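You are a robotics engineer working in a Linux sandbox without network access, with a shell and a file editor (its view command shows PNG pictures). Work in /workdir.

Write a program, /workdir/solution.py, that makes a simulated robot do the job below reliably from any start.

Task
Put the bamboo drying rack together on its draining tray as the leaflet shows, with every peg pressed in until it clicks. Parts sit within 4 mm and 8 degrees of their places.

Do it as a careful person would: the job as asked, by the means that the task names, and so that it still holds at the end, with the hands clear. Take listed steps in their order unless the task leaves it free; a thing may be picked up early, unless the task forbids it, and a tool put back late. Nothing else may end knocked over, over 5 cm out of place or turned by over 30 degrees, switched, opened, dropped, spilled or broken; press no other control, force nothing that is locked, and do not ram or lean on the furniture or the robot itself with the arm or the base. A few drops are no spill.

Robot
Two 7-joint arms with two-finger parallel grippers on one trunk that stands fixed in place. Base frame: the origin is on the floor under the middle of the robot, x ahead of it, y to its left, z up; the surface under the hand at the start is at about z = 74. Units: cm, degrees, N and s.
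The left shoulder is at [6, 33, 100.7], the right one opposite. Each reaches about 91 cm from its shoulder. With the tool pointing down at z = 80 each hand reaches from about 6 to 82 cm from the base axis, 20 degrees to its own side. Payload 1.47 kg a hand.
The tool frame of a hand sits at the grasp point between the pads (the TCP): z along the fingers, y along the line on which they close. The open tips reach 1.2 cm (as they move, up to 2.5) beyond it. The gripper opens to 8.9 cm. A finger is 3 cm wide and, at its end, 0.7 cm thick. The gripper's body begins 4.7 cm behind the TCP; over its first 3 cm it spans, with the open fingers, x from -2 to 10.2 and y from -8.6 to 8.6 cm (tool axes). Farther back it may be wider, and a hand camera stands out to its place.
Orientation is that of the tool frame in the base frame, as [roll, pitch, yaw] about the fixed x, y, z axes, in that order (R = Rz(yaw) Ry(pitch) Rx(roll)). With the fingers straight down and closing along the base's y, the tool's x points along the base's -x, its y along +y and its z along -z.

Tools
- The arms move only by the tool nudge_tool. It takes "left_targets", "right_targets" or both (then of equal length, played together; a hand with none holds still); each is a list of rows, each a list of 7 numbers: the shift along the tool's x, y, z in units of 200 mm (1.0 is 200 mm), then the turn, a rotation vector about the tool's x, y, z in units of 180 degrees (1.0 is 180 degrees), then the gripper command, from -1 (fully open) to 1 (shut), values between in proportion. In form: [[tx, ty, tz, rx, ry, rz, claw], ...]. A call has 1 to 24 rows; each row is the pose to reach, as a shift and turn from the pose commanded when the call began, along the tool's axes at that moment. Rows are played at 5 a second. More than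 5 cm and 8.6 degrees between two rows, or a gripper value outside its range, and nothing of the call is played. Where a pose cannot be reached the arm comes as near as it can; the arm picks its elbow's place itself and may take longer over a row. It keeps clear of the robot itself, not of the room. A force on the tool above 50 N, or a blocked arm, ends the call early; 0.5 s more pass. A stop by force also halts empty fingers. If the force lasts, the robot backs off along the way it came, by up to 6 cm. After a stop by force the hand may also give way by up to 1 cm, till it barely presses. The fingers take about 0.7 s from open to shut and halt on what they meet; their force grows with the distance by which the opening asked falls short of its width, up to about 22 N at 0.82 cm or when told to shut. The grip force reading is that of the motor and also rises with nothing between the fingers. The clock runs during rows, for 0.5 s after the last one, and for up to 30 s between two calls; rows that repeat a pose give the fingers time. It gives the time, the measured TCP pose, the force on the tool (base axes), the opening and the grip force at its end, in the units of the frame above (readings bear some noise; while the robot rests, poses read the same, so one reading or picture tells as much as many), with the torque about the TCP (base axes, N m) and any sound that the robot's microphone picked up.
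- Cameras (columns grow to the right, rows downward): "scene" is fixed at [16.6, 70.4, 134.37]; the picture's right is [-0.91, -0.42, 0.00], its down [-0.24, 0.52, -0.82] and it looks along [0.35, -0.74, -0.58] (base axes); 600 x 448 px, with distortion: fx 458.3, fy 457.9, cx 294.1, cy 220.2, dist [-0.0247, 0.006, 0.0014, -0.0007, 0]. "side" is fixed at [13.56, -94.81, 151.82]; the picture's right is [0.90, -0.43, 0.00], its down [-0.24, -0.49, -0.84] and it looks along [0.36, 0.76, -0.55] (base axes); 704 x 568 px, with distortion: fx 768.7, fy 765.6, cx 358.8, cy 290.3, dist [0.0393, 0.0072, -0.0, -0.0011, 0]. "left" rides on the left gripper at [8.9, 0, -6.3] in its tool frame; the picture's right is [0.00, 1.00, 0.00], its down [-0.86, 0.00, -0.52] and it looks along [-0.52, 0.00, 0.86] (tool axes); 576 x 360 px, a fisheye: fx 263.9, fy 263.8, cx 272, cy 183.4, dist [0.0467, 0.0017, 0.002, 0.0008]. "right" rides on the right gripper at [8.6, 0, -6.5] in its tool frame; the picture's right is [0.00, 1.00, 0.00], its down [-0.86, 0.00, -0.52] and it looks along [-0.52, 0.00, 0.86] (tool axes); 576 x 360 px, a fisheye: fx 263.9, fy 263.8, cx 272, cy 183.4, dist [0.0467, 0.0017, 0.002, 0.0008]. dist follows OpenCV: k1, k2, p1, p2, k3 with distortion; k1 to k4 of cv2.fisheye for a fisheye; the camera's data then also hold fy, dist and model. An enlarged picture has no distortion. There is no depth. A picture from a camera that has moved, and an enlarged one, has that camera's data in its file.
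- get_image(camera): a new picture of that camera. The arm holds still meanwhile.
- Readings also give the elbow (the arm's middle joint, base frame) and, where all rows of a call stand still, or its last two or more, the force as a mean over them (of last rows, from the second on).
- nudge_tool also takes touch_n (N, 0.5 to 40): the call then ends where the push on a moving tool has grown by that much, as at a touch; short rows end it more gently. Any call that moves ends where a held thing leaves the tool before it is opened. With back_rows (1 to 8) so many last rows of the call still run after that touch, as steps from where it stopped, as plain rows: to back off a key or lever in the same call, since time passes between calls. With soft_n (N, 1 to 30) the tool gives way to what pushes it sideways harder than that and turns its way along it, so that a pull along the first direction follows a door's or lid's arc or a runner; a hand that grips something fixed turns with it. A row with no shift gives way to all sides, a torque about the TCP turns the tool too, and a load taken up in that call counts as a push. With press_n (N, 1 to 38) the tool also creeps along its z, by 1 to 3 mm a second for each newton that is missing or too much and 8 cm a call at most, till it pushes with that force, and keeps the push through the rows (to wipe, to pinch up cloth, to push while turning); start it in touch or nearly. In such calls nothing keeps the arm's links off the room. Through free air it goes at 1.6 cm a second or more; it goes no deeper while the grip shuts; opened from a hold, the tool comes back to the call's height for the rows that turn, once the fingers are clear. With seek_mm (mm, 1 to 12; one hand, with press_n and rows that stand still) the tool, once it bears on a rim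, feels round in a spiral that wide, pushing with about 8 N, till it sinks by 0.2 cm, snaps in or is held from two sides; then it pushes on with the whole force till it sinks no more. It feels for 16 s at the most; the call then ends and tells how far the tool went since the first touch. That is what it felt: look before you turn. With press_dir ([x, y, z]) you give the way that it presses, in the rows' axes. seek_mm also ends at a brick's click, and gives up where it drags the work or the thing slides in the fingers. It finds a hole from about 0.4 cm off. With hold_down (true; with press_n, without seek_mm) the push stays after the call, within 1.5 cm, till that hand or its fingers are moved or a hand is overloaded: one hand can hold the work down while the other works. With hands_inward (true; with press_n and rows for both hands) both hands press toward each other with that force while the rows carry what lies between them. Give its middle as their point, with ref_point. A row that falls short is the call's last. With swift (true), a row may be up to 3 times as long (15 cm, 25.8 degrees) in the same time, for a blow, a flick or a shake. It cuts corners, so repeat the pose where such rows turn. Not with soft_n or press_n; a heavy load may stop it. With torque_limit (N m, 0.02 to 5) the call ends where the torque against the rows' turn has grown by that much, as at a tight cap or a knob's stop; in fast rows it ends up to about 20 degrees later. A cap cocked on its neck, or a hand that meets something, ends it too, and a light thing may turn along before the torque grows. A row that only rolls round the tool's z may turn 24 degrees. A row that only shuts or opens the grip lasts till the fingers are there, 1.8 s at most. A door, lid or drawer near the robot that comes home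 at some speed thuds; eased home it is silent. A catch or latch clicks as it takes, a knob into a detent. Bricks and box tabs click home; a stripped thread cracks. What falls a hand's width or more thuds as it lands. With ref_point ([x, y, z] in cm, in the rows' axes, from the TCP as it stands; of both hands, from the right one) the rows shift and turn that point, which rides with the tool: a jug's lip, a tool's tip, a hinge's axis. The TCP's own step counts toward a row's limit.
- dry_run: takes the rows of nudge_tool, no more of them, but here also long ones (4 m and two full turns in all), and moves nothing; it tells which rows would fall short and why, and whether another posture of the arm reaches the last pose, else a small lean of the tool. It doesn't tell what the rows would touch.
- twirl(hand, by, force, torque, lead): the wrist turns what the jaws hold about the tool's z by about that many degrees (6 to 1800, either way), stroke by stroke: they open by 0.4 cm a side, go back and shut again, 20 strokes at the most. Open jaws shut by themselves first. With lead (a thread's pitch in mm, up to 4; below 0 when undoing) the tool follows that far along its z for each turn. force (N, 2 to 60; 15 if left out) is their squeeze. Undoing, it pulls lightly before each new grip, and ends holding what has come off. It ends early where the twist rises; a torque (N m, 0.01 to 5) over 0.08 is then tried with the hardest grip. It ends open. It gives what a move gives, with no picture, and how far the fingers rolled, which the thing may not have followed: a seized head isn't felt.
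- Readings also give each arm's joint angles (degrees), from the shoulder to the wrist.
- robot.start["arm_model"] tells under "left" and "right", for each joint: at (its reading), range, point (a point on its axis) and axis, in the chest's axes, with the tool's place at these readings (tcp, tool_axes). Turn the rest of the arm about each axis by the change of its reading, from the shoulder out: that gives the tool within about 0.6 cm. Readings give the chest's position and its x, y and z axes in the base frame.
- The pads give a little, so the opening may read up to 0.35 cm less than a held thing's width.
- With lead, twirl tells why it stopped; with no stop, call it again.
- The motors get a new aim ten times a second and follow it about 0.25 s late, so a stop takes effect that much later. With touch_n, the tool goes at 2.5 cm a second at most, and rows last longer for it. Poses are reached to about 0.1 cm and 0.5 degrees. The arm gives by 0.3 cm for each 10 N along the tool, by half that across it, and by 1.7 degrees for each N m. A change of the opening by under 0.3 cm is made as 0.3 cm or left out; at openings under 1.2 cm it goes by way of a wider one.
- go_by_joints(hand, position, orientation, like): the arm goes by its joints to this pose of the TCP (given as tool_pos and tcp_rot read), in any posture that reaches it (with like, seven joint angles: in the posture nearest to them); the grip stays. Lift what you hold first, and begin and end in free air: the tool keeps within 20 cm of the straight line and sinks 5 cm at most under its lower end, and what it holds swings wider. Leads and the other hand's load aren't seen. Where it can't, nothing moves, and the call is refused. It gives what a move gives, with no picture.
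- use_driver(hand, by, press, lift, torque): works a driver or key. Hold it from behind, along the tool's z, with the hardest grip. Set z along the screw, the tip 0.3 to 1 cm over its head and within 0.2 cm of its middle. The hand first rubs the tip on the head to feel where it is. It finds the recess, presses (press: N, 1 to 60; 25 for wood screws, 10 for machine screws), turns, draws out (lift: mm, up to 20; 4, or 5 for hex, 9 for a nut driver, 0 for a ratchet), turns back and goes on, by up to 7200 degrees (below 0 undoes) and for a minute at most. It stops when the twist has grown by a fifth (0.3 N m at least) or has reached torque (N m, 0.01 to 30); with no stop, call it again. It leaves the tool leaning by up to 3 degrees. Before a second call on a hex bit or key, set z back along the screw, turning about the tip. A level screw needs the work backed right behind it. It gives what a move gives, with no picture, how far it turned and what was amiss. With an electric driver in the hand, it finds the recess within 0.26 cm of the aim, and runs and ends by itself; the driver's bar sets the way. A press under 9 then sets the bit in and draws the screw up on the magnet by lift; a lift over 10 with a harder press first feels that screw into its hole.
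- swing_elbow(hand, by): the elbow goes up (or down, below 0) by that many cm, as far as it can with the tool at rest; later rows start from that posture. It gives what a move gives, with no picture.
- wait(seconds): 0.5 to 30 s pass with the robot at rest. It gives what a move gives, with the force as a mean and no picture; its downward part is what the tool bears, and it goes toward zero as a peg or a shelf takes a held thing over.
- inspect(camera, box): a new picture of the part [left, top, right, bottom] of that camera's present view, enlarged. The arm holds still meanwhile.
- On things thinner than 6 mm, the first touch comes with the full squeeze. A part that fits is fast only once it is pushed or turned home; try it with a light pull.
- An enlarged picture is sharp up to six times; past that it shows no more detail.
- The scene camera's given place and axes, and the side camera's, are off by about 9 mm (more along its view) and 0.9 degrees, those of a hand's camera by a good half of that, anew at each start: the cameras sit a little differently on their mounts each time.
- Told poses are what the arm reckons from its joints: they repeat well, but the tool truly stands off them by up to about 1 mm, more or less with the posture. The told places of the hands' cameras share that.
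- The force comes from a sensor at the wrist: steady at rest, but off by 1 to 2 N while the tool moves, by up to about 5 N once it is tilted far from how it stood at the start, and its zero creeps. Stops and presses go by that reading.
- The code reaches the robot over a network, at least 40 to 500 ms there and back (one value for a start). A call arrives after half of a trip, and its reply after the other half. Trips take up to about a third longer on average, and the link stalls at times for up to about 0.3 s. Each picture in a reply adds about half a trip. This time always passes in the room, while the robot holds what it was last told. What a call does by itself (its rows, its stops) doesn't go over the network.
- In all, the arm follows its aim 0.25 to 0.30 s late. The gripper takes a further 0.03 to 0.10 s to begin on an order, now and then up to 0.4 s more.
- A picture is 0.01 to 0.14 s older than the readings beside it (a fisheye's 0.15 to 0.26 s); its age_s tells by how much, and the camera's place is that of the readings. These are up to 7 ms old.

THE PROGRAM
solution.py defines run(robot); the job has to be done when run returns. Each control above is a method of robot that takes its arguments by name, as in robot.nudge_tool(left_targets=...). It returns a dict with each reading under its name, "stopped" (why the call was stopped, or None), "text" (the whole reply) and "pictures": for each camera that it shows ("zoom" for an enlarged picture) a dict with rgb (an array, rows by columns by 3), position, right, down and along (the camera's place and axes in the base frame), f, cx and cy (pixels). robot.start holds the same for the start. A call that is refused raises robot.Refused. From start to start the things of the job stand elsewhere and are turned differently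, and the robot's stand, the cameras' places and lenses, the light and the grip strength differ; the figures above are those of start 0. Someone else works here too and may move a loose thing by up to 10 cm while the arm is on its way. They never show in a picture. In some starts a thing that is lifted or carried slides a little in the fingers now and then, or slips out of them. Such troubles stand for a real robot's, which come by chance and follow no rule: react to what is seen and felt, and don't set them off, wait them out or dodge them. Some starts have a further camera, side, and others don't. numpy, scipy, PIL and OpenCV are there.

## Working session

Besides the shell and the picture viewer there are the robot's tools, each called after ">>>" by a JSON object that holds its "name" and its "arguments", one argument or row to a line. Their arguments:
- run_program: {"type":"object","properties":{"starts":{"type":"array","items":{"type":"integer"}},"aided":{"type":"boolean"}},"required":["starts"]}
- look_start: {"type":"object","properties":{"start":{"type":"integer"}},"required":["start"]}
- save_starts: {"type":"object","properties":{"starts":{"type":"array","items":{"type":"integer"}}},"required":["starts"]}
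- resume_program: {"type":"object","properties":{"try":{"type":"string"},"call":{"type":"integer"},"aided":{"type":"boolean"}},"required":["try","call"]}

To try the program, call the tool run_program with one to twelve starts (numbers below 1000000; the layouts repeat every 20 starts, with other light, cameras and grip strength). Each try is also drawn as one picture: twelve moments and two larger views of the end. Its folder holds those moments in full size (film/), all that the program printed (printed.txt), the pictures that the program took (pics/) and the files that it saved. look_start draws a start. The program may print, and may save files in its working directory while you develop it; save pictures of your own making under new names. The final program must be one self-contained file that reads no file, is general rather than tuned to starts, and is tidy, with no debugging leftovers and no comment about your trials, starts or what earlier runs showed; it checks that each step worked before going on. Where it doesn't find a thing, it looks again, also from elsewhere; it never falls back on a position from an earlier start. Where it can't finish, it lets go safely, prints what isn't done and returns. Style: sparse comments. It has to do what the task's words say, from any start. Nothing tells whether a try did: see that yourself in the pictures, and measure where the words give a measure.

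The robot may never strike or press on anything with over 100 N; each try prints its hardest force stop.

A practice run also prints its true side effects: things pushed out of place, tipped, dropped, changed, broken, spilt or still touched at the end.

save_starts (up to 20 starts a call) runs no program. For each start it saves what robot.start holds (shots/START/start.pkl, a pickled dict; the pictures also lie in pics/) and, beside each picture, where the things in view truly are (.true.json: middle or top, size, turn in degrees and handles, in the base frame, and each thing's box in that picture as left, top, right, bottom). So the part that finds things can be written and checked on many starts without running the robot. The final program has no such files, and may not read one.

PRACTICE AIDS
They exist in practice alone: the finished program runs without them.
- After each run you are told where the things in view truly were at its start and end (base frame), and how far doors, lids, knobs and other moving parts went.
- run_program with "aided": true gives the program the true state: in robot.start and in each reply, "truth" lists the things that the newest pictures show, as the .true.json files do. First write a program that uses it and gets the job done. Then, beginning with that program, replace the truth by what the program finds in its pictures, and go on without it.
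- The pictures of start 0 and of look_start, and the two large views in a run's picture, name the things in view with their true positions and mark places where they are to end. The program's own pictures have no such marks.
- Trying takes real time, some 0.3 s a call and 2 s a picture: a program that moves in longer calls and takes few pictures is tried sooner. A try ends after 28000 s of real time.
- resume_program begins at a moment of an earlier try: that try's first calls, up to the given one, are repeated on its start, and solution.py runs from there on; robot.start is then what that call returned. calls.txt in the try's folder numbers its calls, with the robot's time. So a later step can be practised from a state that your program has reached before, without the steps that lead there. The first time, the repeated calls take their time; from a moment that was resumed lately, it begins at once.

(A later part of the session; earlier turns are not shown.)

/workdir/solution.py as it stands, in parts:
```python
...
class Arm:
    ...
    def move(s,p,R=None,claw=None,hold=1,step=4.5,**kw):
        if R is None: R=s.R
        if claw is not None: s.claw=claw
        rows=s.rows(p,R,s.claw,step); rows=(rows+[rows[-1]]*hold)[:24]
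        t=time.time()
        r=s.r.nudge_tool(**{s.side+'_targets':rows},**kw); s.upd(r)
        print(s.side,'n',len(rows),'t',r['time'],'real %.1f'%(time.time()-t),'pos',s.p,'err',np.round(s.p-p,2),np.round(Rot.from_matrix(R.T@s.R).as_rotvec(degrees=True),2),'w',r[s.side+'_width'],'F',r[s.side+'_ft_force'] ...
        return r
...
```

View /workdir/tmp/a.png

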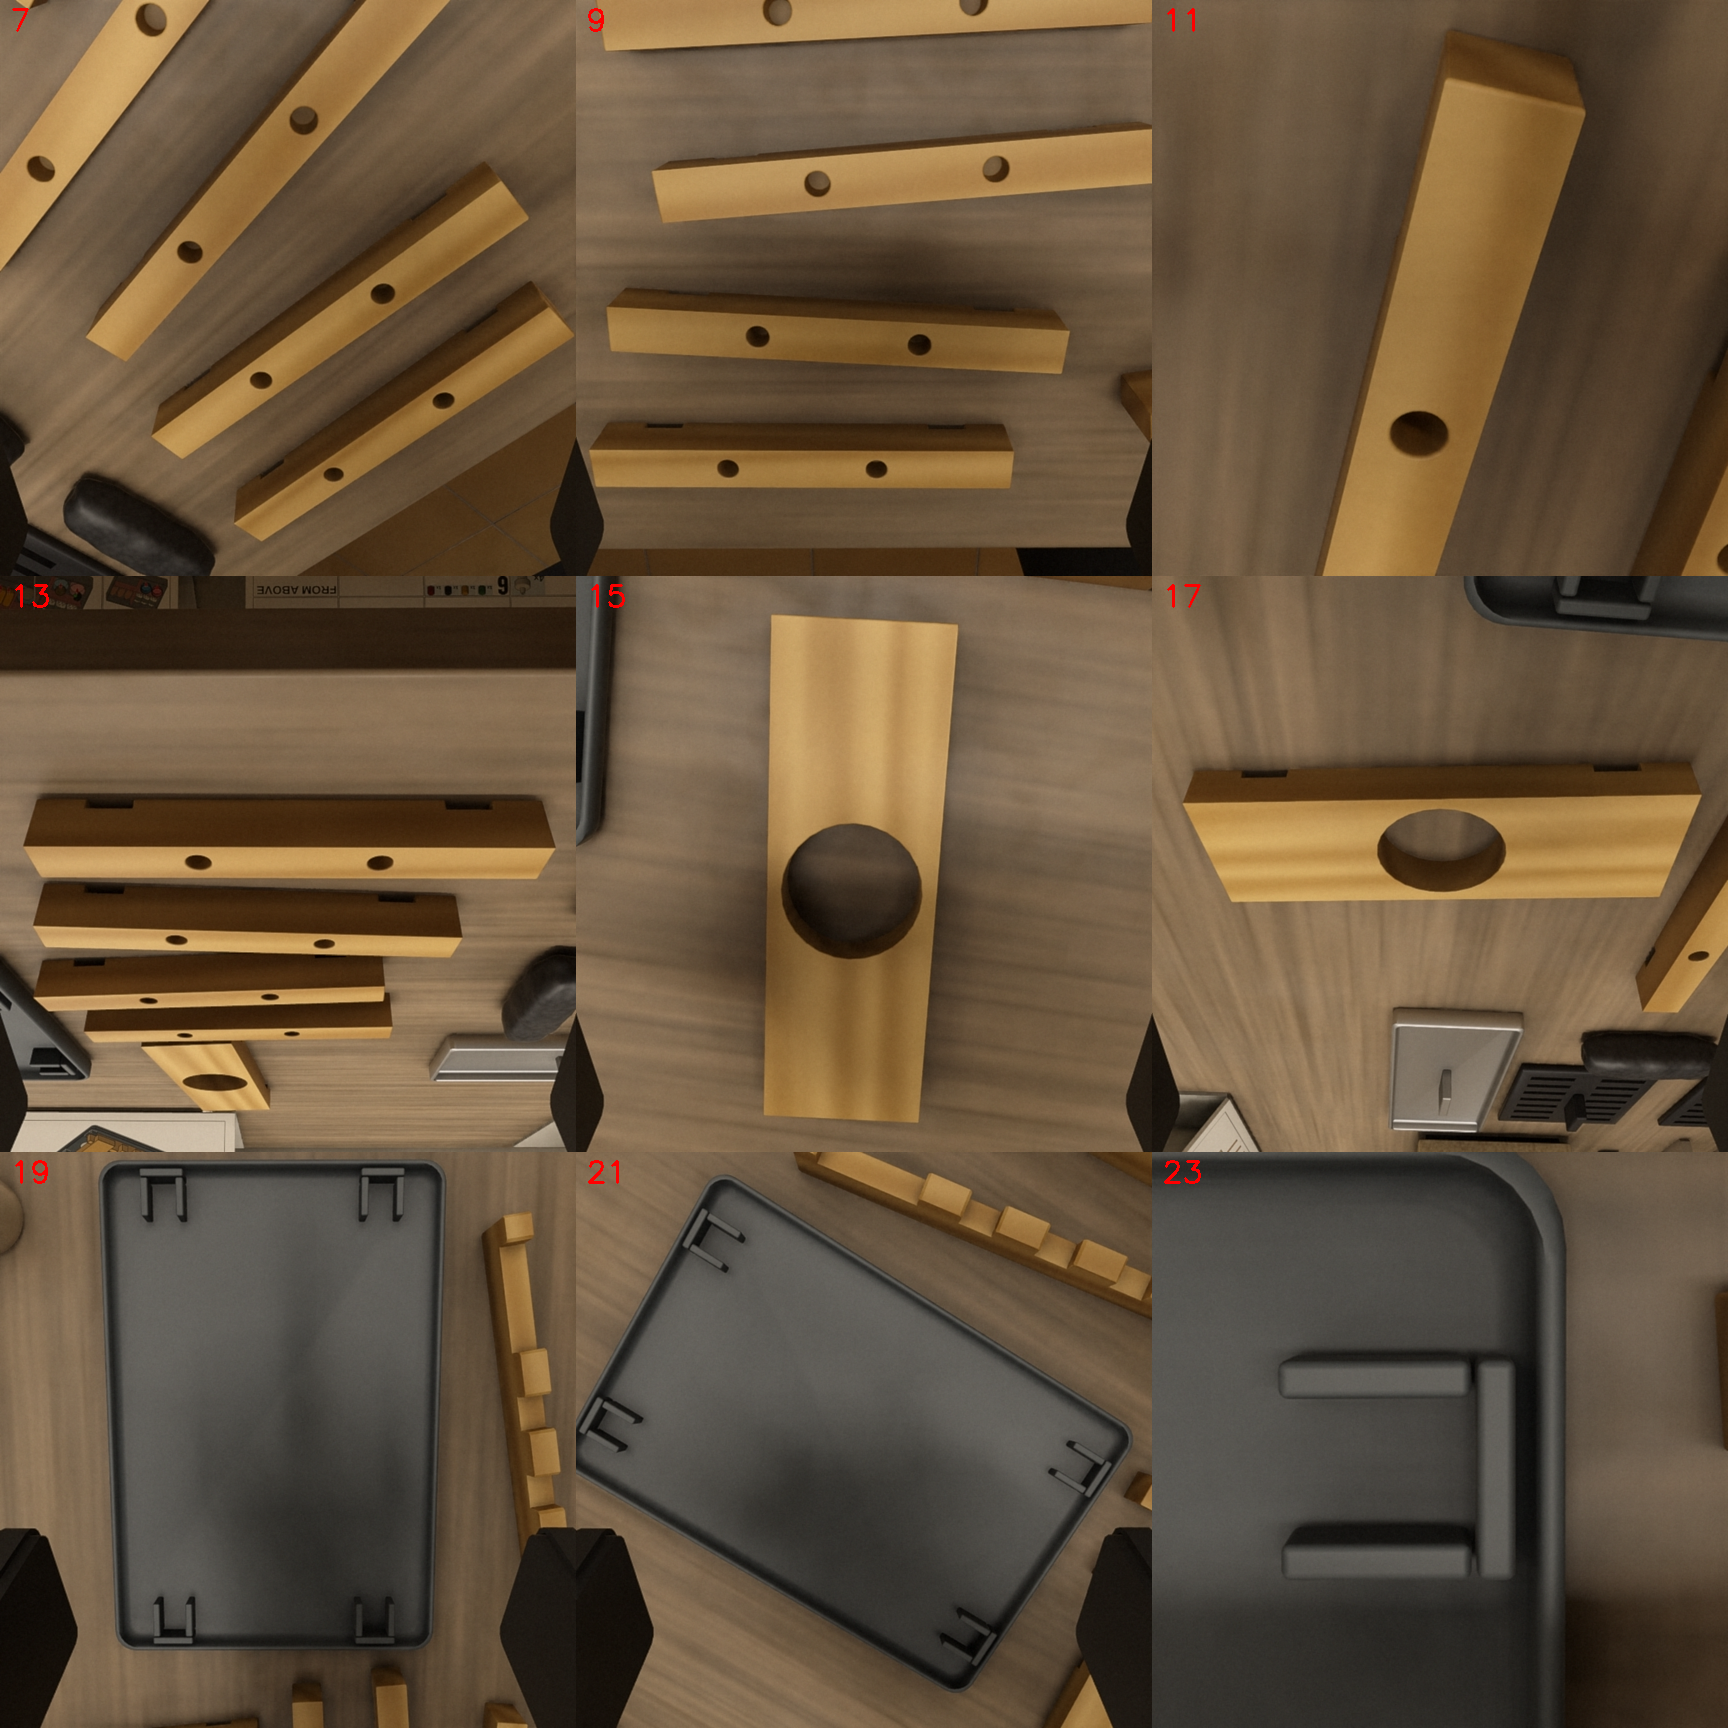

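View /workdir/tmp/b.png

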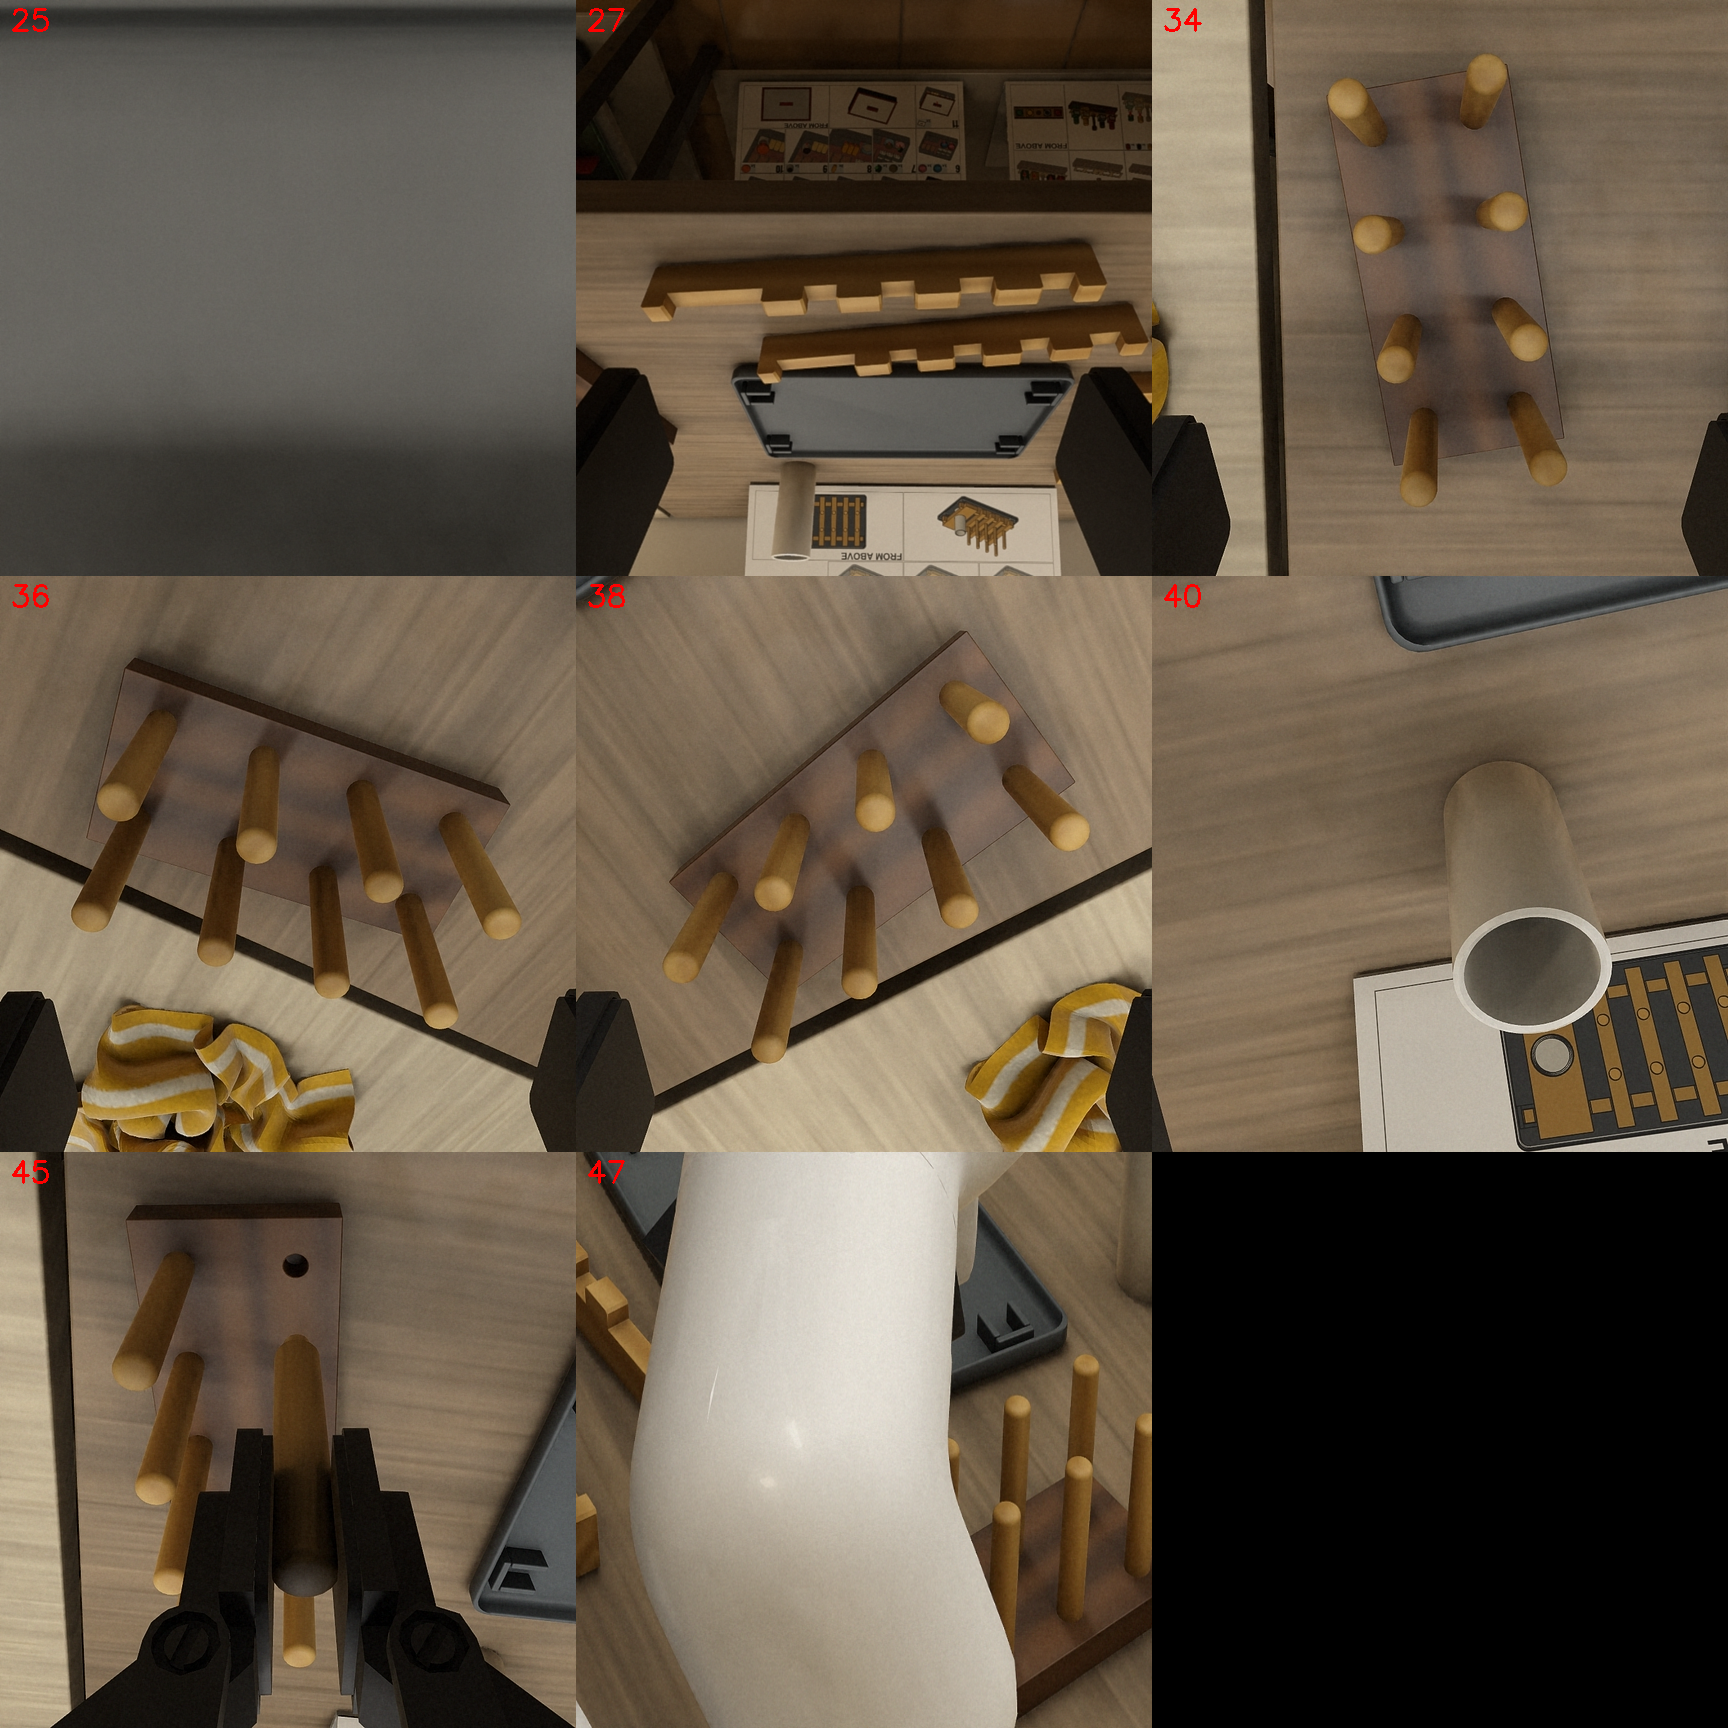

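```bash
cd /workdir; cat > dev/fit0.py <<'E'
import numpy as np, cv2, pickle
from scipy.spatial.transform import Rotation as Rot
from scipy.optimize import least_squares
from scipy.ndimage import map_coordinates
def rv(w): return Rot.from_rotvec(w).as_matrix()
def rz(a): return rv([0,0,np.radians(a)])
class View:
    def __init__(s,p):
        s.pic=p; s.p0=np.array(p['position'],float); R=np.c_[p['right'],p['down'],p['along']]; u,_,vt=np.linalg.svd(R); s.R0=u@vt
        s.rgb=p['rgb']; f=s.rgb.astype(np.float32); s.sh=cv2.GaussianBlur(f[...,0]+f[...,1]-1.3*f[...,2],(0,0),0.7); s.set(np.zeros(6))
    def set(s,m): s.p=s.p0+s.R0@m[:3]; s.R=s.R0@rv(m[3:6])
    def proj(s,P):
        d=(P-s.p)@s.R; p=s.pic
        if p.get('model')=='fisheye':
            r=np.hypot(d[...,0],d[...,1])+1e-9; th=np.arctan2(r,d[...,2]); k=p['dist']; td=th*(1+k[0]*th**2+k[1]*th**4+k[2]*th**6+k[3]*th**8)
            return np.stack([p['cx']+p['f']*td*d[...,0]/r,p['cy']+p['fy']*td*d[...,1]/r],-1)
        return np.stack([p['cx']+p['f']*d[...,0]/d[...,2],p['cy']+p['f']*d[...,1]/d[...,2]],-1)
    def ray(s,uv):
        p=s.pic; return np.array([(uv[0]-p['cx'])/p['f'],(uv[1]-p['cy'])/p['f'],1])@s.R.T
def rect(hx,hy,z,step=0.4,cx=0):
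    P=[];N=[]
    for sx in (-1,1):
        for t in np.linspace(-hy+.2,hy-.2,max(4,int(2*hy/step))): P.append([cx+sx*hx,t,z]);N.append([sx,0,0])
        for t in np.linspace(-hx+.2,hx-.2,max(4,int(2*hx/step))): P.append([cx+t,sx*hy,z]);N.append([0,sx,0])
    return np.array(P,float),np.array(N,float)
def circ(cx,cy,r,z,n=16):
    a=np.arange(n)*2*np.pi/n; d=np.c_[np.cos(a),np.sin(a),0*a]; return np.array([cx,cy,z])+r*d,-d
def cat(*L): return np.vstack([l[0] for l in L]),np.vstack([l[1] for l in L])
def slat(hy=2.8,r=.45,w=.9,l=8.5): return cat(rect(w,l,1),circ(0,hy,r,1),circ(0,-hy,r,1))
def shelf(r=2.35): return cat(rect(2.8,8.5,.8),circ(0,0,r,.8,40))
def match(v,P,N,rng):
    uv=v.proj(P); T=np.cross(N,[0,0,1.]); t=v.proj(P+.01*T)-uv; n=np.c_[t[:,1],-t[:,0]]; n/=np.linalg.norm(n,axis=1)[:,None]
    n*=np.sign(((v.proj(P+.01*N)-uv)*n).sum(1))[:,None]
    s=np.arange(-rng,rng+.01,.5); Q=uv[:,None]+n[:,None]*s[None,:,None]
    pr=map_coordinates(v.sh,[Q[...,1],Q[...,0]],order=1,mode='nearest'); g=pr[:,:-2]-pr[:,2:]
    k=np.clip(g.argmax(1),1,g.shape[1]-2); i=np.arange(len(k)); a,b,c=g[i,k-1],g[i,k],g[i,k+1]
    off=s[k+1]+.5*np.clip(.5*(a-c)/(a-2*b+c-1e-9),-1,1)
    h,w=v.sh.shape; ok=(b>10)&(b>=a)&(b>=c)&(uv[:,0]>5)&(uv[:,0]<w-5)&(uv[:,1]>5)&(uv[:,1]<h-5)&((P-v.p)@v.R[:,2]>3)
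    return ok,n,uv+n*off[:,None]
E
cat > tmp/cal.py <<'E'
import sys; sys.path.insert(0,'dev')
from fit0 import *
log=pickle.load(open('runs/005_start0/log.pkl','rb'))
V={i:View(log[i][3]) for i in range(len(log))}
# hand clicks for the initial mount
clicks=[(9,(728,469),(40.7,29.5+2.8,76)),(9,(876,469),(40.7,29.5-2.8,76)),(13,(198,862),(40.7,29.5-2.8,76)),(13,(380,862),(40.7,29.5+2.8,76)),(15,(851,891),(69.3,24.1,75.6)),(17,(1441,850),(69.3,24.1,75.6)),(7,(443,400),(40.7,29.5-2.8,76)),(7,(333,474),(40.7,29.5+2.8,76)),(11,(1419,433),(46.25,25.2,76))]
def r0(m):
    o=[]
    for i,uv,P in clicks: V[i].set(m); o+=list(V[i].proj(np.array(P))-np.array(uv)%576)
    return np.r_[o,m[:3]*2,m[3:]*100]
m=least_squares(r0,np.zeros(6)).x; print(m[:3],np.degrees(m[3:]),r0(m).round(1))
B=np.array([[40.7,29.5,-1],[46.4,28,-3],[52.5,25.6,4],[57.8,26.6,2],[69.3,24.1,-84]])
for name,ids in [('zoom',[1,3,5,7,9,11,13,15,17]),('fish',[0,2,4,6,8,10,12,14,16])]:
  for per in (0,1):
    x=np.r_[m,B.ravel(),2.8,.45,.9,8.5,2.35,0,1,np.zeros(6*len(ids))]
    def pts(x,b):
        P,N=slat(*x[21:25]) if b<4 else shelf(x[25]); 
        if b<4 and len(P)!=len(slat()[0]): raise
        q=x[6+3*b:9+3*b]; R=rz(q[2]); return P@R.T+[q[0],q[1],(75 if b<4 else 74.8)+x[26]],N@R.T
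    for rng in (8,5,3,2.5):
        M=[]
        for j,i in enumerate(ids):
            V[i].set(x[:6]+x[28+6*j:34+6*j])
            for b in range(5): M.append((j,i,b,*match(V[i],*pts(x,b),rng)))
        def res(x):
            PP=[pts(x,b)[0] for b in range(5)]; o=[]
            for j,i in enumerate(ids): V[i].set(x[:6]+x[28+6*j:34+6*j])
            for j,i,b,ok,n,q in M: o.append(((V[i].proj(PP[b][ok])-q[ok])*n[ok]).sum(1))
            e=x[28:].reshape(-1,6)
            return np.r_[np.concatenate(o),(x[27]-1),(e[:,:3]*(10 if per else 1e4)).ravel(),(e[:,3:]*(500 if per else 1e6)).ravel()]
        x=least_squares(res,x,loss='soft_l1',f_scale=.4,x_scale='jac',max_nfev=15).x
    r=res(x); print(name,per,'n',len(r),'med',np.median(abs(r)),'\n m',x[:3].round(3),np.degrees(x[3:6]).round(3),'\n',(x[6:21].reshape(5,3)-B).round(2).tolist(),x[21:27].round(3))
    if per: e=x[28:].reshape(-1,6); print(np.c_[e[:,:3],np.degrees(e[:,3:])].round(3))
    if name=='zoom' and per==0: np.save('tmp/mL.npy',x[:6])
E
time python3 tmp/cal.py
```

```text
[-0.32218097  1.37775939  1.55014288] [1.03094259 0.5822834  0.1804715 ] [ 1.5  1.2 -3.9 -0.2  4.  -3.2 -4.3 -3.5  1.4 -0.4  0.  -0.8 -1.9  1.9
  3.6  0.7 -0.2  2.3 -0.6  2.8  3.1  1.8  1.   0.3]Traceback (most recent call last):
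  File "/workdir/tmp/cal.py", line 31, in <module>
    x=least_squares(res,x,loss='soft_l1',f_scale=.4,x_scale='jac',max_nfev=15).x
      ~~~~~~~~~~~~~^^^^^^^^^^^^^^^^^^^^^^^^^^^^^^^^^^^^^^^^^^^^^^^^^^^^^^^^^^^
    return func(*args, **kwargs)
    result = trf(vector_fun.fun, vector_fun.jac, x0, f0, J0, lb, ub, ftol, xtol,
                 gtol, max_nfev, x_scale, loss_function, tr_solver,
                 tr_options.copy(), verbose, callback=callback_wrapped)
    return trf_no_bounds(
        fun, jac, x0, f0, J0, ftol, xtol, gtol, max_nfev, x_scale,
        loss_function, tr_solver, tr_options, verbose, callback=callback)
    f_new = fun(x_new)
    self._update_fun()
    ~~~~~~~~~~~~~~~~^^
    self.f = self.fun_wrapped(xp_copy(self.x))
             ~~~~~~~~~~~~~~~~^^^^^^^^^^^^^^^^^
    return np.atleast_1d(self.fun(x))
                         ~~~~~~~~^^^
    return self.f(x, *self.args, **self.kwargs)
           ~~~~~~^^^^^^^^^^^^^^^^^^^^^^^^^^^^^^
  File "/workdir/tmp/cal.py", line 26, in res
    PP=[pts(x,b)[0] for b in range(5)]; o=[]
        ~~~^^^^^
  File "/workdir/tmp/cal.py", line 18, in pts
    if b<4 and len(P)!=len(slat()[0]): raise
                                       ^^^^^
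RuntimeError: No active exception to reraise

real	0m2.834s
user	0m1.844s
sys	0m1.136s
```

```bash
cd /workdir; python3 - <<'E'
import re
s=open('dev/fit0.py').read()
s=s.replace("max(4,int(2*hy/step))","max(4,5*round(hy))").replace("max(4,int(2*hx/step))","max(4,5*round(hx))").replace("5*round(hy)","5*int(hy+.3)").replace("5*round(hx)","5*int(hx+.3)")
open('dev/fit0.py','w').write(s)
s=open('tmp/cal.py').read()
s=s.replace("2.8,76","3,76").replace("25.2,76","25.0,76").replace("B.ravel(),2.8","B.ravel(),3.0").replace("        if b<4 and len(P)!=len(slat()[0]): raise\n","")
open('tmp/cal.py','w').write(s)
E
time python3 tmp/cal.py
```

```text
[-0.20393831  1.03035403  1.2457807 ] [0.31923372 0.26784472 0.07329884] [-1.2 -0.9  1.  -1.9 -1.1 -0.2  0.4 -0.2  1.2  2.3  0.1  1.6  0.3 -0.9
 -0.2  0.9 -0.3 -0.4 -0.4  2.1  2.5  0.6  0.5  0.1]Traceback (most recent call last):
  File "/workdir/tmp/cal.py", line 30, in <module>
    x=least_squares(res,x,loss='soft_l1',f_scale=.4,x_scale='jac',max_nfev=15).x
      ~~~~~~~~~~~~~^^^^^^^^^^^^^^^^^^^^^^^^^^^^^^^^^^^^^^^^^^^^^^^^^^^^^^^^^^^
    return func(*args, **kwargs)
    result = trf(vector_fun.fun, vector_fun.jac, x0, f0, J0, lb, ub, ftol, xtol,
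                 gtol, max_nfev, x_scale, loss_function, tr_solver,
                 tr_options.copy(), verbose, callback=callback_wrapped)
    return trf_no_bounds(
        fun, jac, x0, f0, J0, ftol, xtol, gtol, max_nfev, x_scale,
        loss_function, tr_solver, tr_options, verbose, callback=callback)
    f_new = fun(x_new)
    self._update_fun()
    ~~~~~~~~~~~~~~~~^^
    self.f = self.fun_wrapped(xp_copy(self.x))
             ~~~~~~~~~~~~~~~~^^^^^^^^^^^^^^^^^
    return np.atleast_1d(self.fun(x))
                         ~~~~~~~~^^^
    return self.f(x, *self.args, **self.kwargs)
           ~~~~~~^^^^^^^^^^^^^^^^^^^^^^^^^^^^^^
  File "/workdir/tmp/cal.py", line 27, in res
    for j,i,b,ok,n,q in M: o.append(((V[i].proj(PP[b][ok])-q[ok])*n[ok]).sum(1))
                                                ~~~~~^^^^
IndexError: boolean index did not match indexed array along axis 0; size of axis is 132 but size of corresponding boolean axis is 122

real	0m2.942s
user	0m1.577s
sys	0m1.680s
```

```bash
cd /workdir; python3 - <<'E'
s=open('dev/fit0.py').read()
s=s.replace("max(4,5*int(hy+.3))","(40 if hy>5 else 12 if hy>2 else 5)").replace("max(4,5*int(hx+.3))","(40 if hx>5 else 12 if hx>2 else 5)")
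open('dev/fit0.py','w').write(s)
E
export OMP_NUM_THREADS=1 OPENBLAS_NUM_THREADS=1; time python3 tmp/cal.py
```

```text
[-0.20393831  1.03035403  1.2457807 ] [0.31923372 0.26784472 0.07329884] [-1.2 -0.9  1.  -1.9 -1.1 -0.2  0.4 -0.2  1.2  2.3  0.1  1.6  0.3 -0.9
 -0.2  0.9 -0.3 -0.4 -0.4  2.1  2.5  0.6  0.5  0.1]
zoom 0 n 3325 med 0.22809765984993743 
 m [0.095 0.886 0.958] [-0.032 -0.377  0.203] 
 [[-0.1, 0.04, 0.42], [-0.07, -0.06, -0.6], [-0.07, -0.06, 0.36], [-0.13, -0.01, 0.39], [-0.06, 0.02, 0.08]] [3.003 0.433 0.901 8.496 2.316 0.067]
zoom 1 n 3328 med 0.0939036964055648 
 m [0.083 0.93  0.935] [ 0.023 -0.397  0.142] 
 [[-0.07, 0.04, 0.45], [-0.04, -0.05, -0.54], [-0.05, -0.04, 0.42], [-0.1, 0.01, 0.44], [-0.03, -0.0, 0.1]] [3.    0.433 0.901 8.487 2.316 0.098]
[[ 0.029  0.004  0.015 -0.027  0.039  0.011]
 [ 0.009  0.009  0.005 -0.03   0.023  0.008]
 [-0.002 -0.021 -0.003 -0.001 -0.018  0.001]
 [-0.002  0.011 -0.024  0.015 -0.024 -0.035]
 [ 0.006 -0.012  0.023  0.09  -0.007 -0.009]
 [-0.028  0.017  0.01   0.047  0.006 -0.025]
 [-0.025 -0.007 -0.01  -0.043  0.037  0.041]
 [-0.008 -0.004 -0.012 -0.02  -0.008  0.027]
 [ 0.018  0.002 -0.005  0.012 -0.045 -0.015]]
fish 0 n 4816 med 0.17879919866558464 
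 m [0.153 0.912 0.941] [-0.082 -0.422  0.19 ] 
 [[-0.1, 0.04, 0.35], [-0.06, -0.06, -0.65], [-0.08, -0.06, 0.31], [-0.13, -0.02, 0.35], [-0.08, -0.05, 0.02]] [3.001 0.403 0.911 8.492 2.293 0.088]
fish 1 n 4816 med 0.12195655337686945 
 m [0.148 0.976 0.883] [-0.028 -0.413  0.188] 
 [[-0.08, 0.05, 0.32], [-0.05, -0.05, -0.66], [-0.07, -0.05, 0.32], [-0.12, -0.01, 0.37], [-0.07, -0.03, 0.03]] [3.    0.402 0.911 8.492 2.295 0.163]
[[ 0.024  0.017  0.008  0.08   0.03   0.031]
 [ 0.002 -0.008 -0.009 -0.045  0.015  0.026]
 [-0.018 -0.018 -0.007  0.03   0.012  0.001]
 [ 0.002  0.015 -0.048 -0.007 -0.037 -0.022]
 [-0.009  0.002  0.028  0.082  0.004 -0.013]
 [-0.02  -0.004  0.003  0.011 -0.038  0.003]
 [-0.043 -0.002  0.002 -0.086  0.036  0.045]
 [ 0.015  0.007 -0.016  0.001  0.019 -0.031]
 [ 0.062 -0.008  0.032 -0.065 -0.106 -0.031]]
real	0m42.309s
user	0m40.245s
sys	0m2.053s
```

```bash
cd /workdir; export OMP_NUM_THREADS=1 OPENBLAS_NUM_THREADS=1; cat > tmp/mounts.py <<'E'
import pickle,numpy as np
from scipy.spatial.transform import Rotation as Rot
for s in range(20):
    d=pickle.load(open(f'shots/{s}/start.pkl','rb')); o=''
    for h in ('left','right'):
        R=Rot.from_euler('xyz',d[h+'_tcp_rot'],degrees=True).as_matrix(); p=d['pictures'][h]
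        o+=f"{(R.T@(p['position']-np.array(d[h+'_tool_pos']))).round(2)} {(R.T@p['along']).round(3)} {p['f']} {p['cx']} {p['rgb'].shape[:2]} J7 {d[h+'_joint angles'][6]} | "
    print(s,o,d['left_tcp_rot'],d['right_tcp_rot'])
E
python3 tmp/mounts.py; cat > tmp/ortho.py <<'E'
import sys; sys.path.insert(0,'dev')
from fit0 import *
log=pickle.load(open('runs/005_start0/log.pkl','rb')); m=np.load('tmp/mL.npy')
def ortho(i,O,ex,ey,w,h,s,gain=1):
    v=View(log[i][3]); v.set(m); a,b=np.meshgrid((np.arange(w*s)+.5)/s-w/2,(np.arange(h*s)+.5)/s-h/2)
    P=np.array(O)+a[...,None]*np.array(ex)+b[...,None]*np.array(ey); uv=v.proj(P).astype(np.float32)
    im=cv2.remap(v.rgb[:,:,::-1].copy(),uv[...,0],uv[...,1],cv2.INTER_CUBIC); im=np.clip(im*float(gain),0,255).astype(np.uint8)
    for k in range(-int(w//2),int(w//2)+1):
        x=int((k+w/2)*s); cv2.line(im,(x,0),(x,8),(0,255,0),1); cv2.putText(im,str(k),(x+2,20),0,.4,(0,255,0))
    for k in range(-int(h//2),int(h//2)+1):
        y=int((k+h/2)*s); cv2.line(im,(0,y),(8,y),(0,255,0),1); cv2.putText(im,str(k),(10,y+4),0,.4,(0,255,0))
    return im
if __name__=='__main__':
    a=ortho(19,[59.5,1.5,75.2],[0,1,0],[1,0,0],32,22,40,1.6)
    R=rz(-85); c=np.array([38.6-.07,-1.6,75.6+.07])
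    b=ortho(27,c-R[:,1]*.7,R[:,0],[0,0,-1],32,5,40,1.6)
    R=rz(-.56); c=np.array([40.62,29.54,75.07])
    d=ortho(13,c-R[:,0]*.9,R[:,1],[0,0,-1],32,4,40,1.6)
    cv2.imwrite('tmp/a.png',np.vstack([a,b,d]))
E
python3 tmp/ortho.py
```

```text
0 [ 8.94  0.02 -6.4 ] [-0.516 -0.001  0.857] 263.9 272.0 (360, 576) J7 -154.0 | [ 8.65 -0.03 -6.54] [-0.516 -0.002  0.857] 263.9 272.0 (360, 576) J7 -139.0 |  [180.0, 0.0, 180.0] [-180.0, 0.1, -180.0]
1 [ 8.73  0.03 -6.55] [-0.517 -0.001  0.856] 263.9 272.0 (360, 576) J7 -154.1 | [ 8.72 -0.03 -6.51] [-0.518 -0.001  0.856] 263.9 272.0 (360, 576) J7 -148.9 |  [180.0, 0.0, -180.0] [-180.0, 0.0, 179.9]
2 [ 8.21 -0.06 -5.97] [-0.519 -0.     0.855] 263.9 272.0 (360, 576) J7 -154.0 | [ 8.54  0.02 -6.55] [-0.518 -0.     0.855] 263.9 272.0 (360, 576) J7 -150.8 |  [-180.0, 0.0, 180.0] [-179.9, -0.1, 180.0]
3 [ 8.72 -0.02 -6.54] [-0.516 -0.001  0.857] 263.9 272.0 (360, 576) J7 -149.9 | [ 8.68 -0.11 -6.54] [-0.517 -0.     0.856] 263.9 272.0 (360, 576) J7 136.1 |  [180.0, 0.0, -179.9] [179.9, -0.1, 180.0]
4 [ 8.71  0.03 -6.52] [-0.517 -0.002  0.856] 263.9 272.0 (360, 576) J7 -154.8 | [ 8.7  -0.05 -6.52] [-0.517 -0.002  0.856] 263.9 272.0 (360, 576) J7 138.7 |  [179.9, 0.0, -179.8] [-180.0, 0.0, 180.0]
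5 [ 8.52 -0.06 -6.21] [-0.516  0.001  0.856] 263.9 272.0 (360, 576) J7 -165.0 | [ 8.67 -0.13 -6.53] [-0.516  0.002  0.856] 263.9 272.0 (360, 576) J7 -141.1 |  [180.0, 0.0, -179.9] [180.0, 0.0, -179.9]
6 [ 8.73 -0.   -6.54] [-0.517  0.001  0.856] 263.9 272.0 (360, 576) J7 -140.6 | [ 8.67 -0.05 -6.5 ] [-0.518  0.001  0.856] 263.9 272.0 (360, 576) J7 -140.3 |  [-180.0, 0.2, -179.9] [180.0, 0.0, -180.0]
7 [ 8.61  0.08 -6.53] [-0.516 -0.001  0.856] 263.9 272.0 (360, 576) J7 -138.5 | [ 8.63  0.09 -6.52] [-0.517 -0.     0.856] 263.9 272.0 (360, 576) J7 -139.0 |  [180.0, 0.0, -180.0] [-180.0, 0.0, -179.9]
8 [ 8.7   0.08 -6.54] [-0.516 -0.001  0.857] 263.9 272.0 (360, 576) J7 -151.8 | [ 8.7   0.   -6.51] [-0.516 -0.001  0.857] 263.9 272.0 (360, 576) J7 -154.1 |  [179.9, -0.1, 180.0] [179.9, 0.0, 180.0]
9 [ 8.57 -0.08 -6.55] [-0.517  0.001  0.856] 263.9 272.0 (360, 576) J7 -150.3 | [ 8.53 -0.02 -6.58] [-0.517 -0.     0.856] 263.9 272.0 (360, 576) J7 -158.1 |  [180.0, 0.0, 180.0] [-180.0, 0.0, 180.0]
10 [ 8.72  0.01 -6.56] [-0.517  0.     0.856] 263.9 272.0 (360, 576) J7 -152.9 | [ 8.77 -0.06 -6.5 ] [-0.518  0.     0.855] 263.9 272.0 (360, 576) J7 -138.5 |  [-179.9, 0.0, -180.0] [-180.0, 0.1, 179.9]
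11 [ 8.57 -0.03 -6.54] [-0.517  0.002  0.856] 263.9 272.0 (360, 576) J7 -151.1 | [ 8.53  0.06 -6.53] [-0.518  0.002  0.856] 263.9 272.0 (360, 576) J7 -149.5 |  [180.0, 0.0, -180.0] [180.0, 0.0, -180.0]
12 [ 8.7   0.08 -6.58] [-0.517 -0.002  0.856] 263.9 272.0 (360, 576) J7 -147.1 | [ 8.71  0.01 -6.54] [-0.517 -0.002  0.856] 263.9 272.0 (360, 576) J7 -154.0 |  [180.0, 0.0, -180.0] [-180.0, 0.0, -179.9]
13 [ 8.57 -0.1  -6.57] [-0.516 -0.003  0.857] 263.9 272.0 (360, 576) J7 -151.3 | [ 8.55 -0.02 -6.54] [-0.517 -0.002  0.856] 263.9 272.0 (360, 576) J7 -152.2 |  [-179.9, 0.0, -180.0] [-180.0, 0.0, 180.0]
14 [ 8.6   0.07 -6.5 ] [-0.517  0.     0.856] 263.9 272.0 (360, 576) J7 -151.9 | [ 8.66  0.07 -6.49] [-0.518  0.     0.856] 263.9 272.0 (360, 576) J7 -149.2 |  [-180.0, 0.1, -180.0] [-180.0, 0.0, 180.0]
15 [ 8.54 -0.1  -6.54] [-0.518 -0.001  0.855] 263.9 272.0 (360, 576) J7 -154.4 | [ 8.53 -0.04 -6.56] [-0.519  0.     0.855] 263.9 272.0 (360, 576) J7 -141.4 |  [180.0, 0.0, -180.0] [-180.0, 0.0, 180.0]
16 [ 8.65 -0.05 -6.53] [-0.516  0.001  0.856] 263.9 272.0 (360, 576) J7 -147.3 | [ 8.63 -0.08 -6.5 ] [-0.517  0.001  0.856] 263.9 272.0 (360, 576) J7 -139.1 |  [-180.0, 0.0, 180.0] [-180.0, 0.0, 180.0]
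17 [ 8.55  0.03 -6.57] [-0.516  0.001  0.856] 263.9 272.0 (360, 576) J7 -139.4 | [ 8.58  0.09 -6.51] [-0.517  0.001  0.856] 263.9 272.0 (360, 576) J7 -151.5 |  [180.0, 0.0, -179.9] [-179.9, -0.1, 179.9]
18 [ 8.55 -0.02 -6.54] [-0.517  0.     0.856] 263.9 272.0 (360, 576) J7 -140.8 | [ 8.57  0.07 -6.53] [-0.516 -0.001  0.856] 263.9 272.0 (360, 576) J7 -152.5 |  [179.9, 0.0, -179.9] [-179.9, 0.1, -179.8]
19 [ 8.63  0.11 -6.58] [-0.517 -0.001  0.856] 263.9 272.0 (360, 576) J7 -163.0 | [ 8.67  0.1  -6.55] [-0.516 -0.001  0.856] 263.9 272.0 (360, 576) J7 -152.8 |  [180.0, 0.0, 180.0] [180.0, 0.0, 180.0]
```

View /workdir/tmp/a.png

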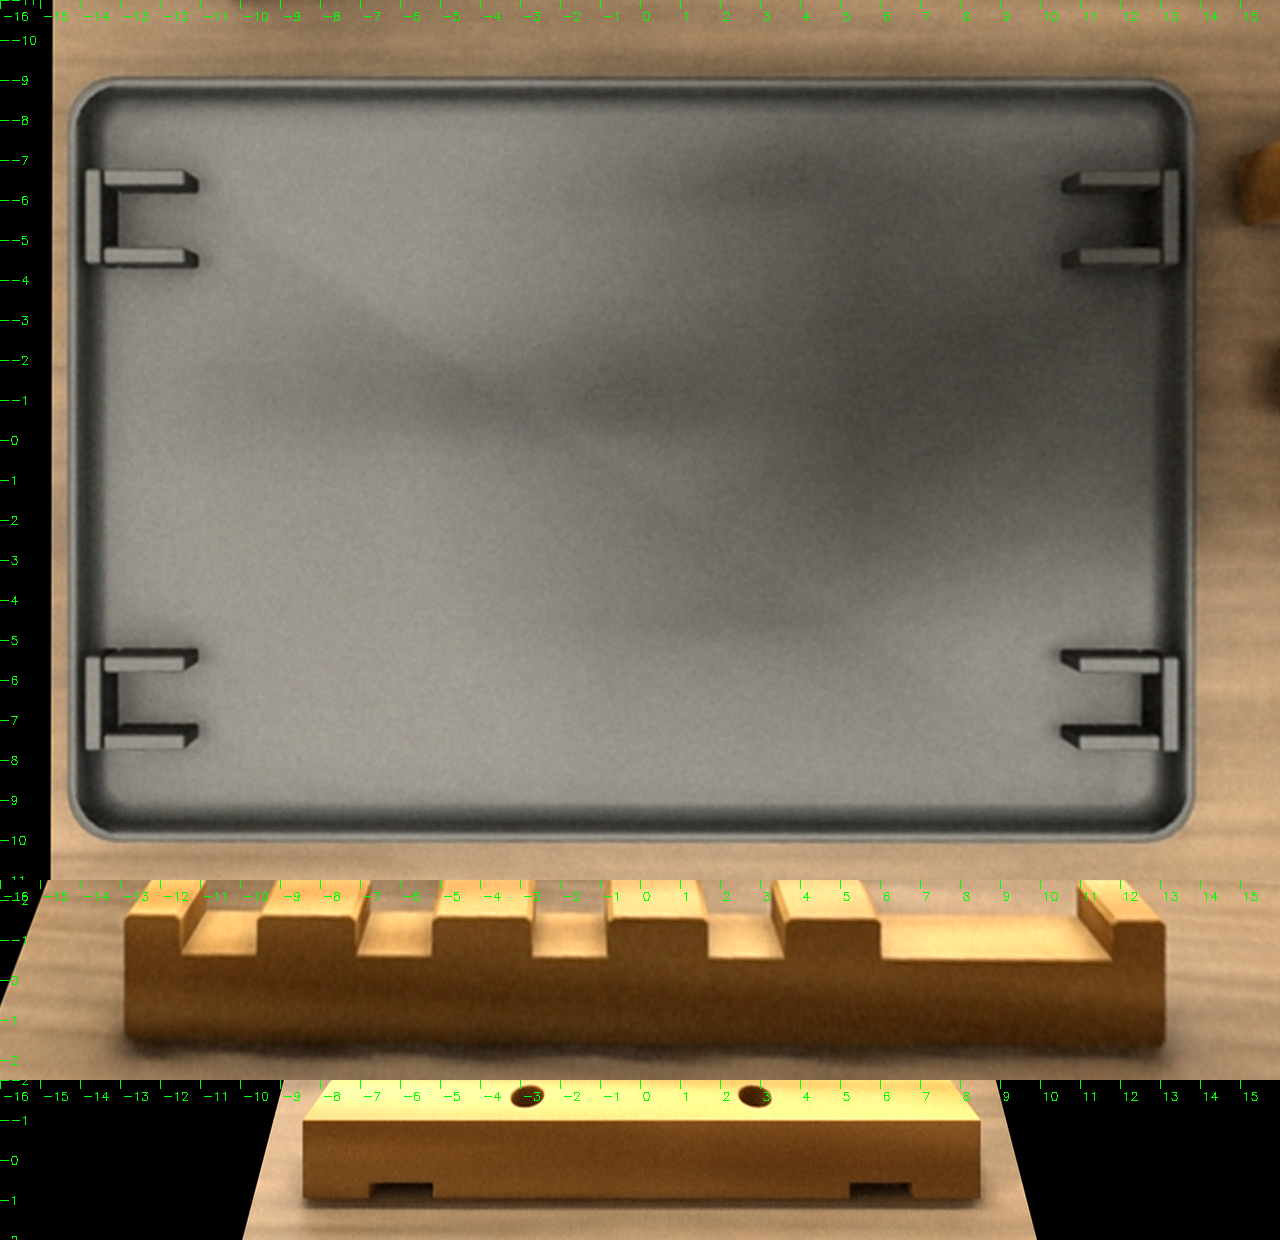

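```bash
cd /workdir; cat > dev/a_geom.py <<'E'
"""Assembles the bamboo drying rack: rails, slats, shelf, pegs, cup. Units: cm, degrees, N."""
import itertools

import cv2
import numpy as np
from scipy.spatial.transform import Rotation

UP = np.array([0.0, 0.0, 1.0])
DOWN_TOOL = np.diag([-1.0, 1.0, -1.0, 1.0])


class Trouble(Exception):
    """A step that did not work out and may be tried anew."""


def unit(v):
    v = np.asarray(v, float)
    return v / np.maximum(np.linalg.norm(v, axis=-1, keepdims=True), 1e-9)


def frame(position=(0, 0, 0), rotvec=(0, 0, 0)):
    T = np.eye(4)
    T[:3, :3] = cv2.Rodrigues(np.radians(np.asarray(rotvec, float)))[0]
    T[:3, 3] = position
    return T


def flat(x, y, z, yaw=0.0):
    return frame((x, y, z), (0, 0, yaw))


def inv(T):
    out = np.eye(4)
    out[:3, :3] = T[:3, :3].T
    out[:3, 3] = -T[:3, :3].T @ T[:3, 3]
    return out


def apply(T, points):
    return np.asarray(points, float) @ T[:3, :3].T + T[:3, 3]


def shifted(T, by):
    out = T.copy()
    out[:3, 3] += by
    return out


def raised(T, dz):
    return shifted(T, UP * dz)


def rotvec_of(T):
    return Rotation.from_matrix(T[:3, :3]).as_rotvec(degrees=True)


def yaw_of(T):
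    return np.degrees(np.arctan2(T[1, 0], T[0, 0]))


def wrap(angle):
    return (angle + 180) % 360 - 180


def angle_between(a, b):
    return np.degrees(np.arccos(np.clip(unit(a) @ unit(b), -1, 1)))


def swing(a, b):
    """Rotation vector of the shortest turn from direction a to direction b."""
    return unit(np.cross(a, b)) * angle_between(a, b)


def gap(A, B):
    return np.linalg.norm(A[:3, 3] - B[:3, 3]), np.linalg.norm(rotvec_of(inv(A) @ B))
E
cat > dev/arm0.py <<'E'

import time, pickle
MOUNT = frame((8.6,0,-6.5))
MOUNT[:3,:3]=np.c_[[0,1,0],unit([-.856,0,-.517]),unit([-.517,0,.856])]
class Arm:
    def __init__(self, robot, side):
        self.robot, self.side = robot, side
        start = robot.start
        m = start['arm_model'][side]
        pts = np.array(m['point'])
        self.shoulder = pts[1] @ np.array(start['chest axes']) + start['chest position']
        self.span = np.linalg.norm(pts[3]-pts[1]) + np.linalg.norm(pts[4]-pts[3])
        w = (pts[5]-m['tcp']) @ np.array(m['tool_axes']).T
        self.back, self.offset = -w[2], np.hypot(w[0], w[1])
        self.sense = -np.sign(np.dot(m['axis'][6], m['tool_axes'][2]))
        self.read(start); self.cmd=self.T.copy(); self.claw=-1
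    def read(self, r):
        s=self.side; self.last=r
        self.T=np.eye(4); self.T[:3,:3]=Rotation.from_euler('xyz',r[s+'_tcp_rot'],degrees=True).as_matrix(); self.T[:3,3]=r[s+'_tool_pos']
        self.joints=np.array(r[s+'_joint angles']); self.width=r[s+'_width']
    def reach(self,T):
        s=apply(inv(T),self.shoulder)
        d=np.hypot(np.hypot(s[0],s[1])-self.offset, s[2]+self.back)
        return self.span-d, np.degrees(np.arctan2(-s[1],-s[0]))
    def path(self,A,B,phi0):
        sw=swing(A[:3,2],B[:3,2]); mid=frame(rotvec=sw)@A; mid[:3,3]=B[:3,3]
        tw=rotvec_of(inv(mid)@B)[2]
        phim=phi0+wrap(self.reach(mid)[1]-phi0)
        want=phim-self.reach(B)[1]
        tw+=360*round((want-tw)/360)
        d=B[:3,3]-A[:3,3]
        n=int(max(1,np.ceil(np.linalg.norm(d)/4.5),np.ceil((np.hypot(np.linalg.norm(sw),tw))/8)))
        out=[]
        for t in np.arange(1,n+1)/n:
            T=frame(rotvec=sw*t)@A@frame(rotvec=(0,0,tw*t)); T[:3,3]=A[:3,3]+d*t; out.append(T)
        return out
    def rows(self,poses):
        o=[]
        for T in poses:
            D=inv(self.cmd)@T; o.append([*map(float,D[:3,3]/20),*map(float,rotvec_of(D)/180),float(self.claw)])
        return o
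    def play(self,poses,**kw):
        r=self.robot.nudge_tool(**{self.side+'_targets':self.rows(poses)},**kw); self.read(r)
        d,a=gap(self.T,poses[-1])
        self.cmd=poses[-1].copy() if not r['stopped'] and d<.4 and a<1.5 else self.T.copy()
        return r
    def move(self,T,hold=1):
        phi=self.reach(self.cmd)[1]; phi+=360*round((self.sense*self.joints[6]-phi)/360)
        P=self.path(self.cmd,T,phi); P+=[T]*hold
        for i in range(0,len(P),20): r=self.play(P[i:i+20])
        print(self.side,len(P),'t',r['time'],'err',(self.T[:3,3]-T[:3,3]).round(2),rotvec_of(self.T@inv(T)).round(2),'reach',np.round(self.reach(T),1),'J',self.joints,'el',r[self.side+'_elbow'],r['stopped'])
        return r
def looking(cam,at,psi):
    T=flat(0,0,0,psi)@DOWN_TOOL@MOUNT
    T=frame(rotvec=swing(T[:3,2],np.subtract(at,cam)))@T; T[:3,3]=cam
    return T@inv(MOUNT)
E
cat dev/a_geom.py dev/arm0.py > solution.py; cat >> solution.py <<'E'
def run(robot):
    t0=time.time(); print('T0',t0)
    L=Arm(robot,'left'); R=Arm(robot,'right'); log=[]
    print(L.span,L.back,L.offset,L.sense,R.sense,L.reach(L.T),L.joints,R.reach(R.T),R.joints)
    def shot(a):
        p=robot.get_image(camera=a.side)['pictures'][a.side]; log.append((a.side,a.T.copy(),p,a.width))
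    R.move(flat(36,-40,106,-60)@DOWN_TOOL)
    for a,s in ((L,1),(R,-1)):
        for cam,at,psi in [((44,16,109),(54,14,74),25),((56,4,108),(56,16,74),95),((62,10,106),(58,10,74),165),((54,30,106),(56,12,74),255)]:
            a.move(looking(np.array(cam)*[1,s,1],np.array(at)*[1,s,1],psi*s)); shot(a)
        a.move(flat(36,40*s,106,s*180)@DOWN_TOOL)
    pickle.dump(dict(log=log,truth=robot.start.get('truth')),open('log.pkl','wb'))
    print('T1',time.time(),time.time()-t0)
E
```

```text
(no output)
```

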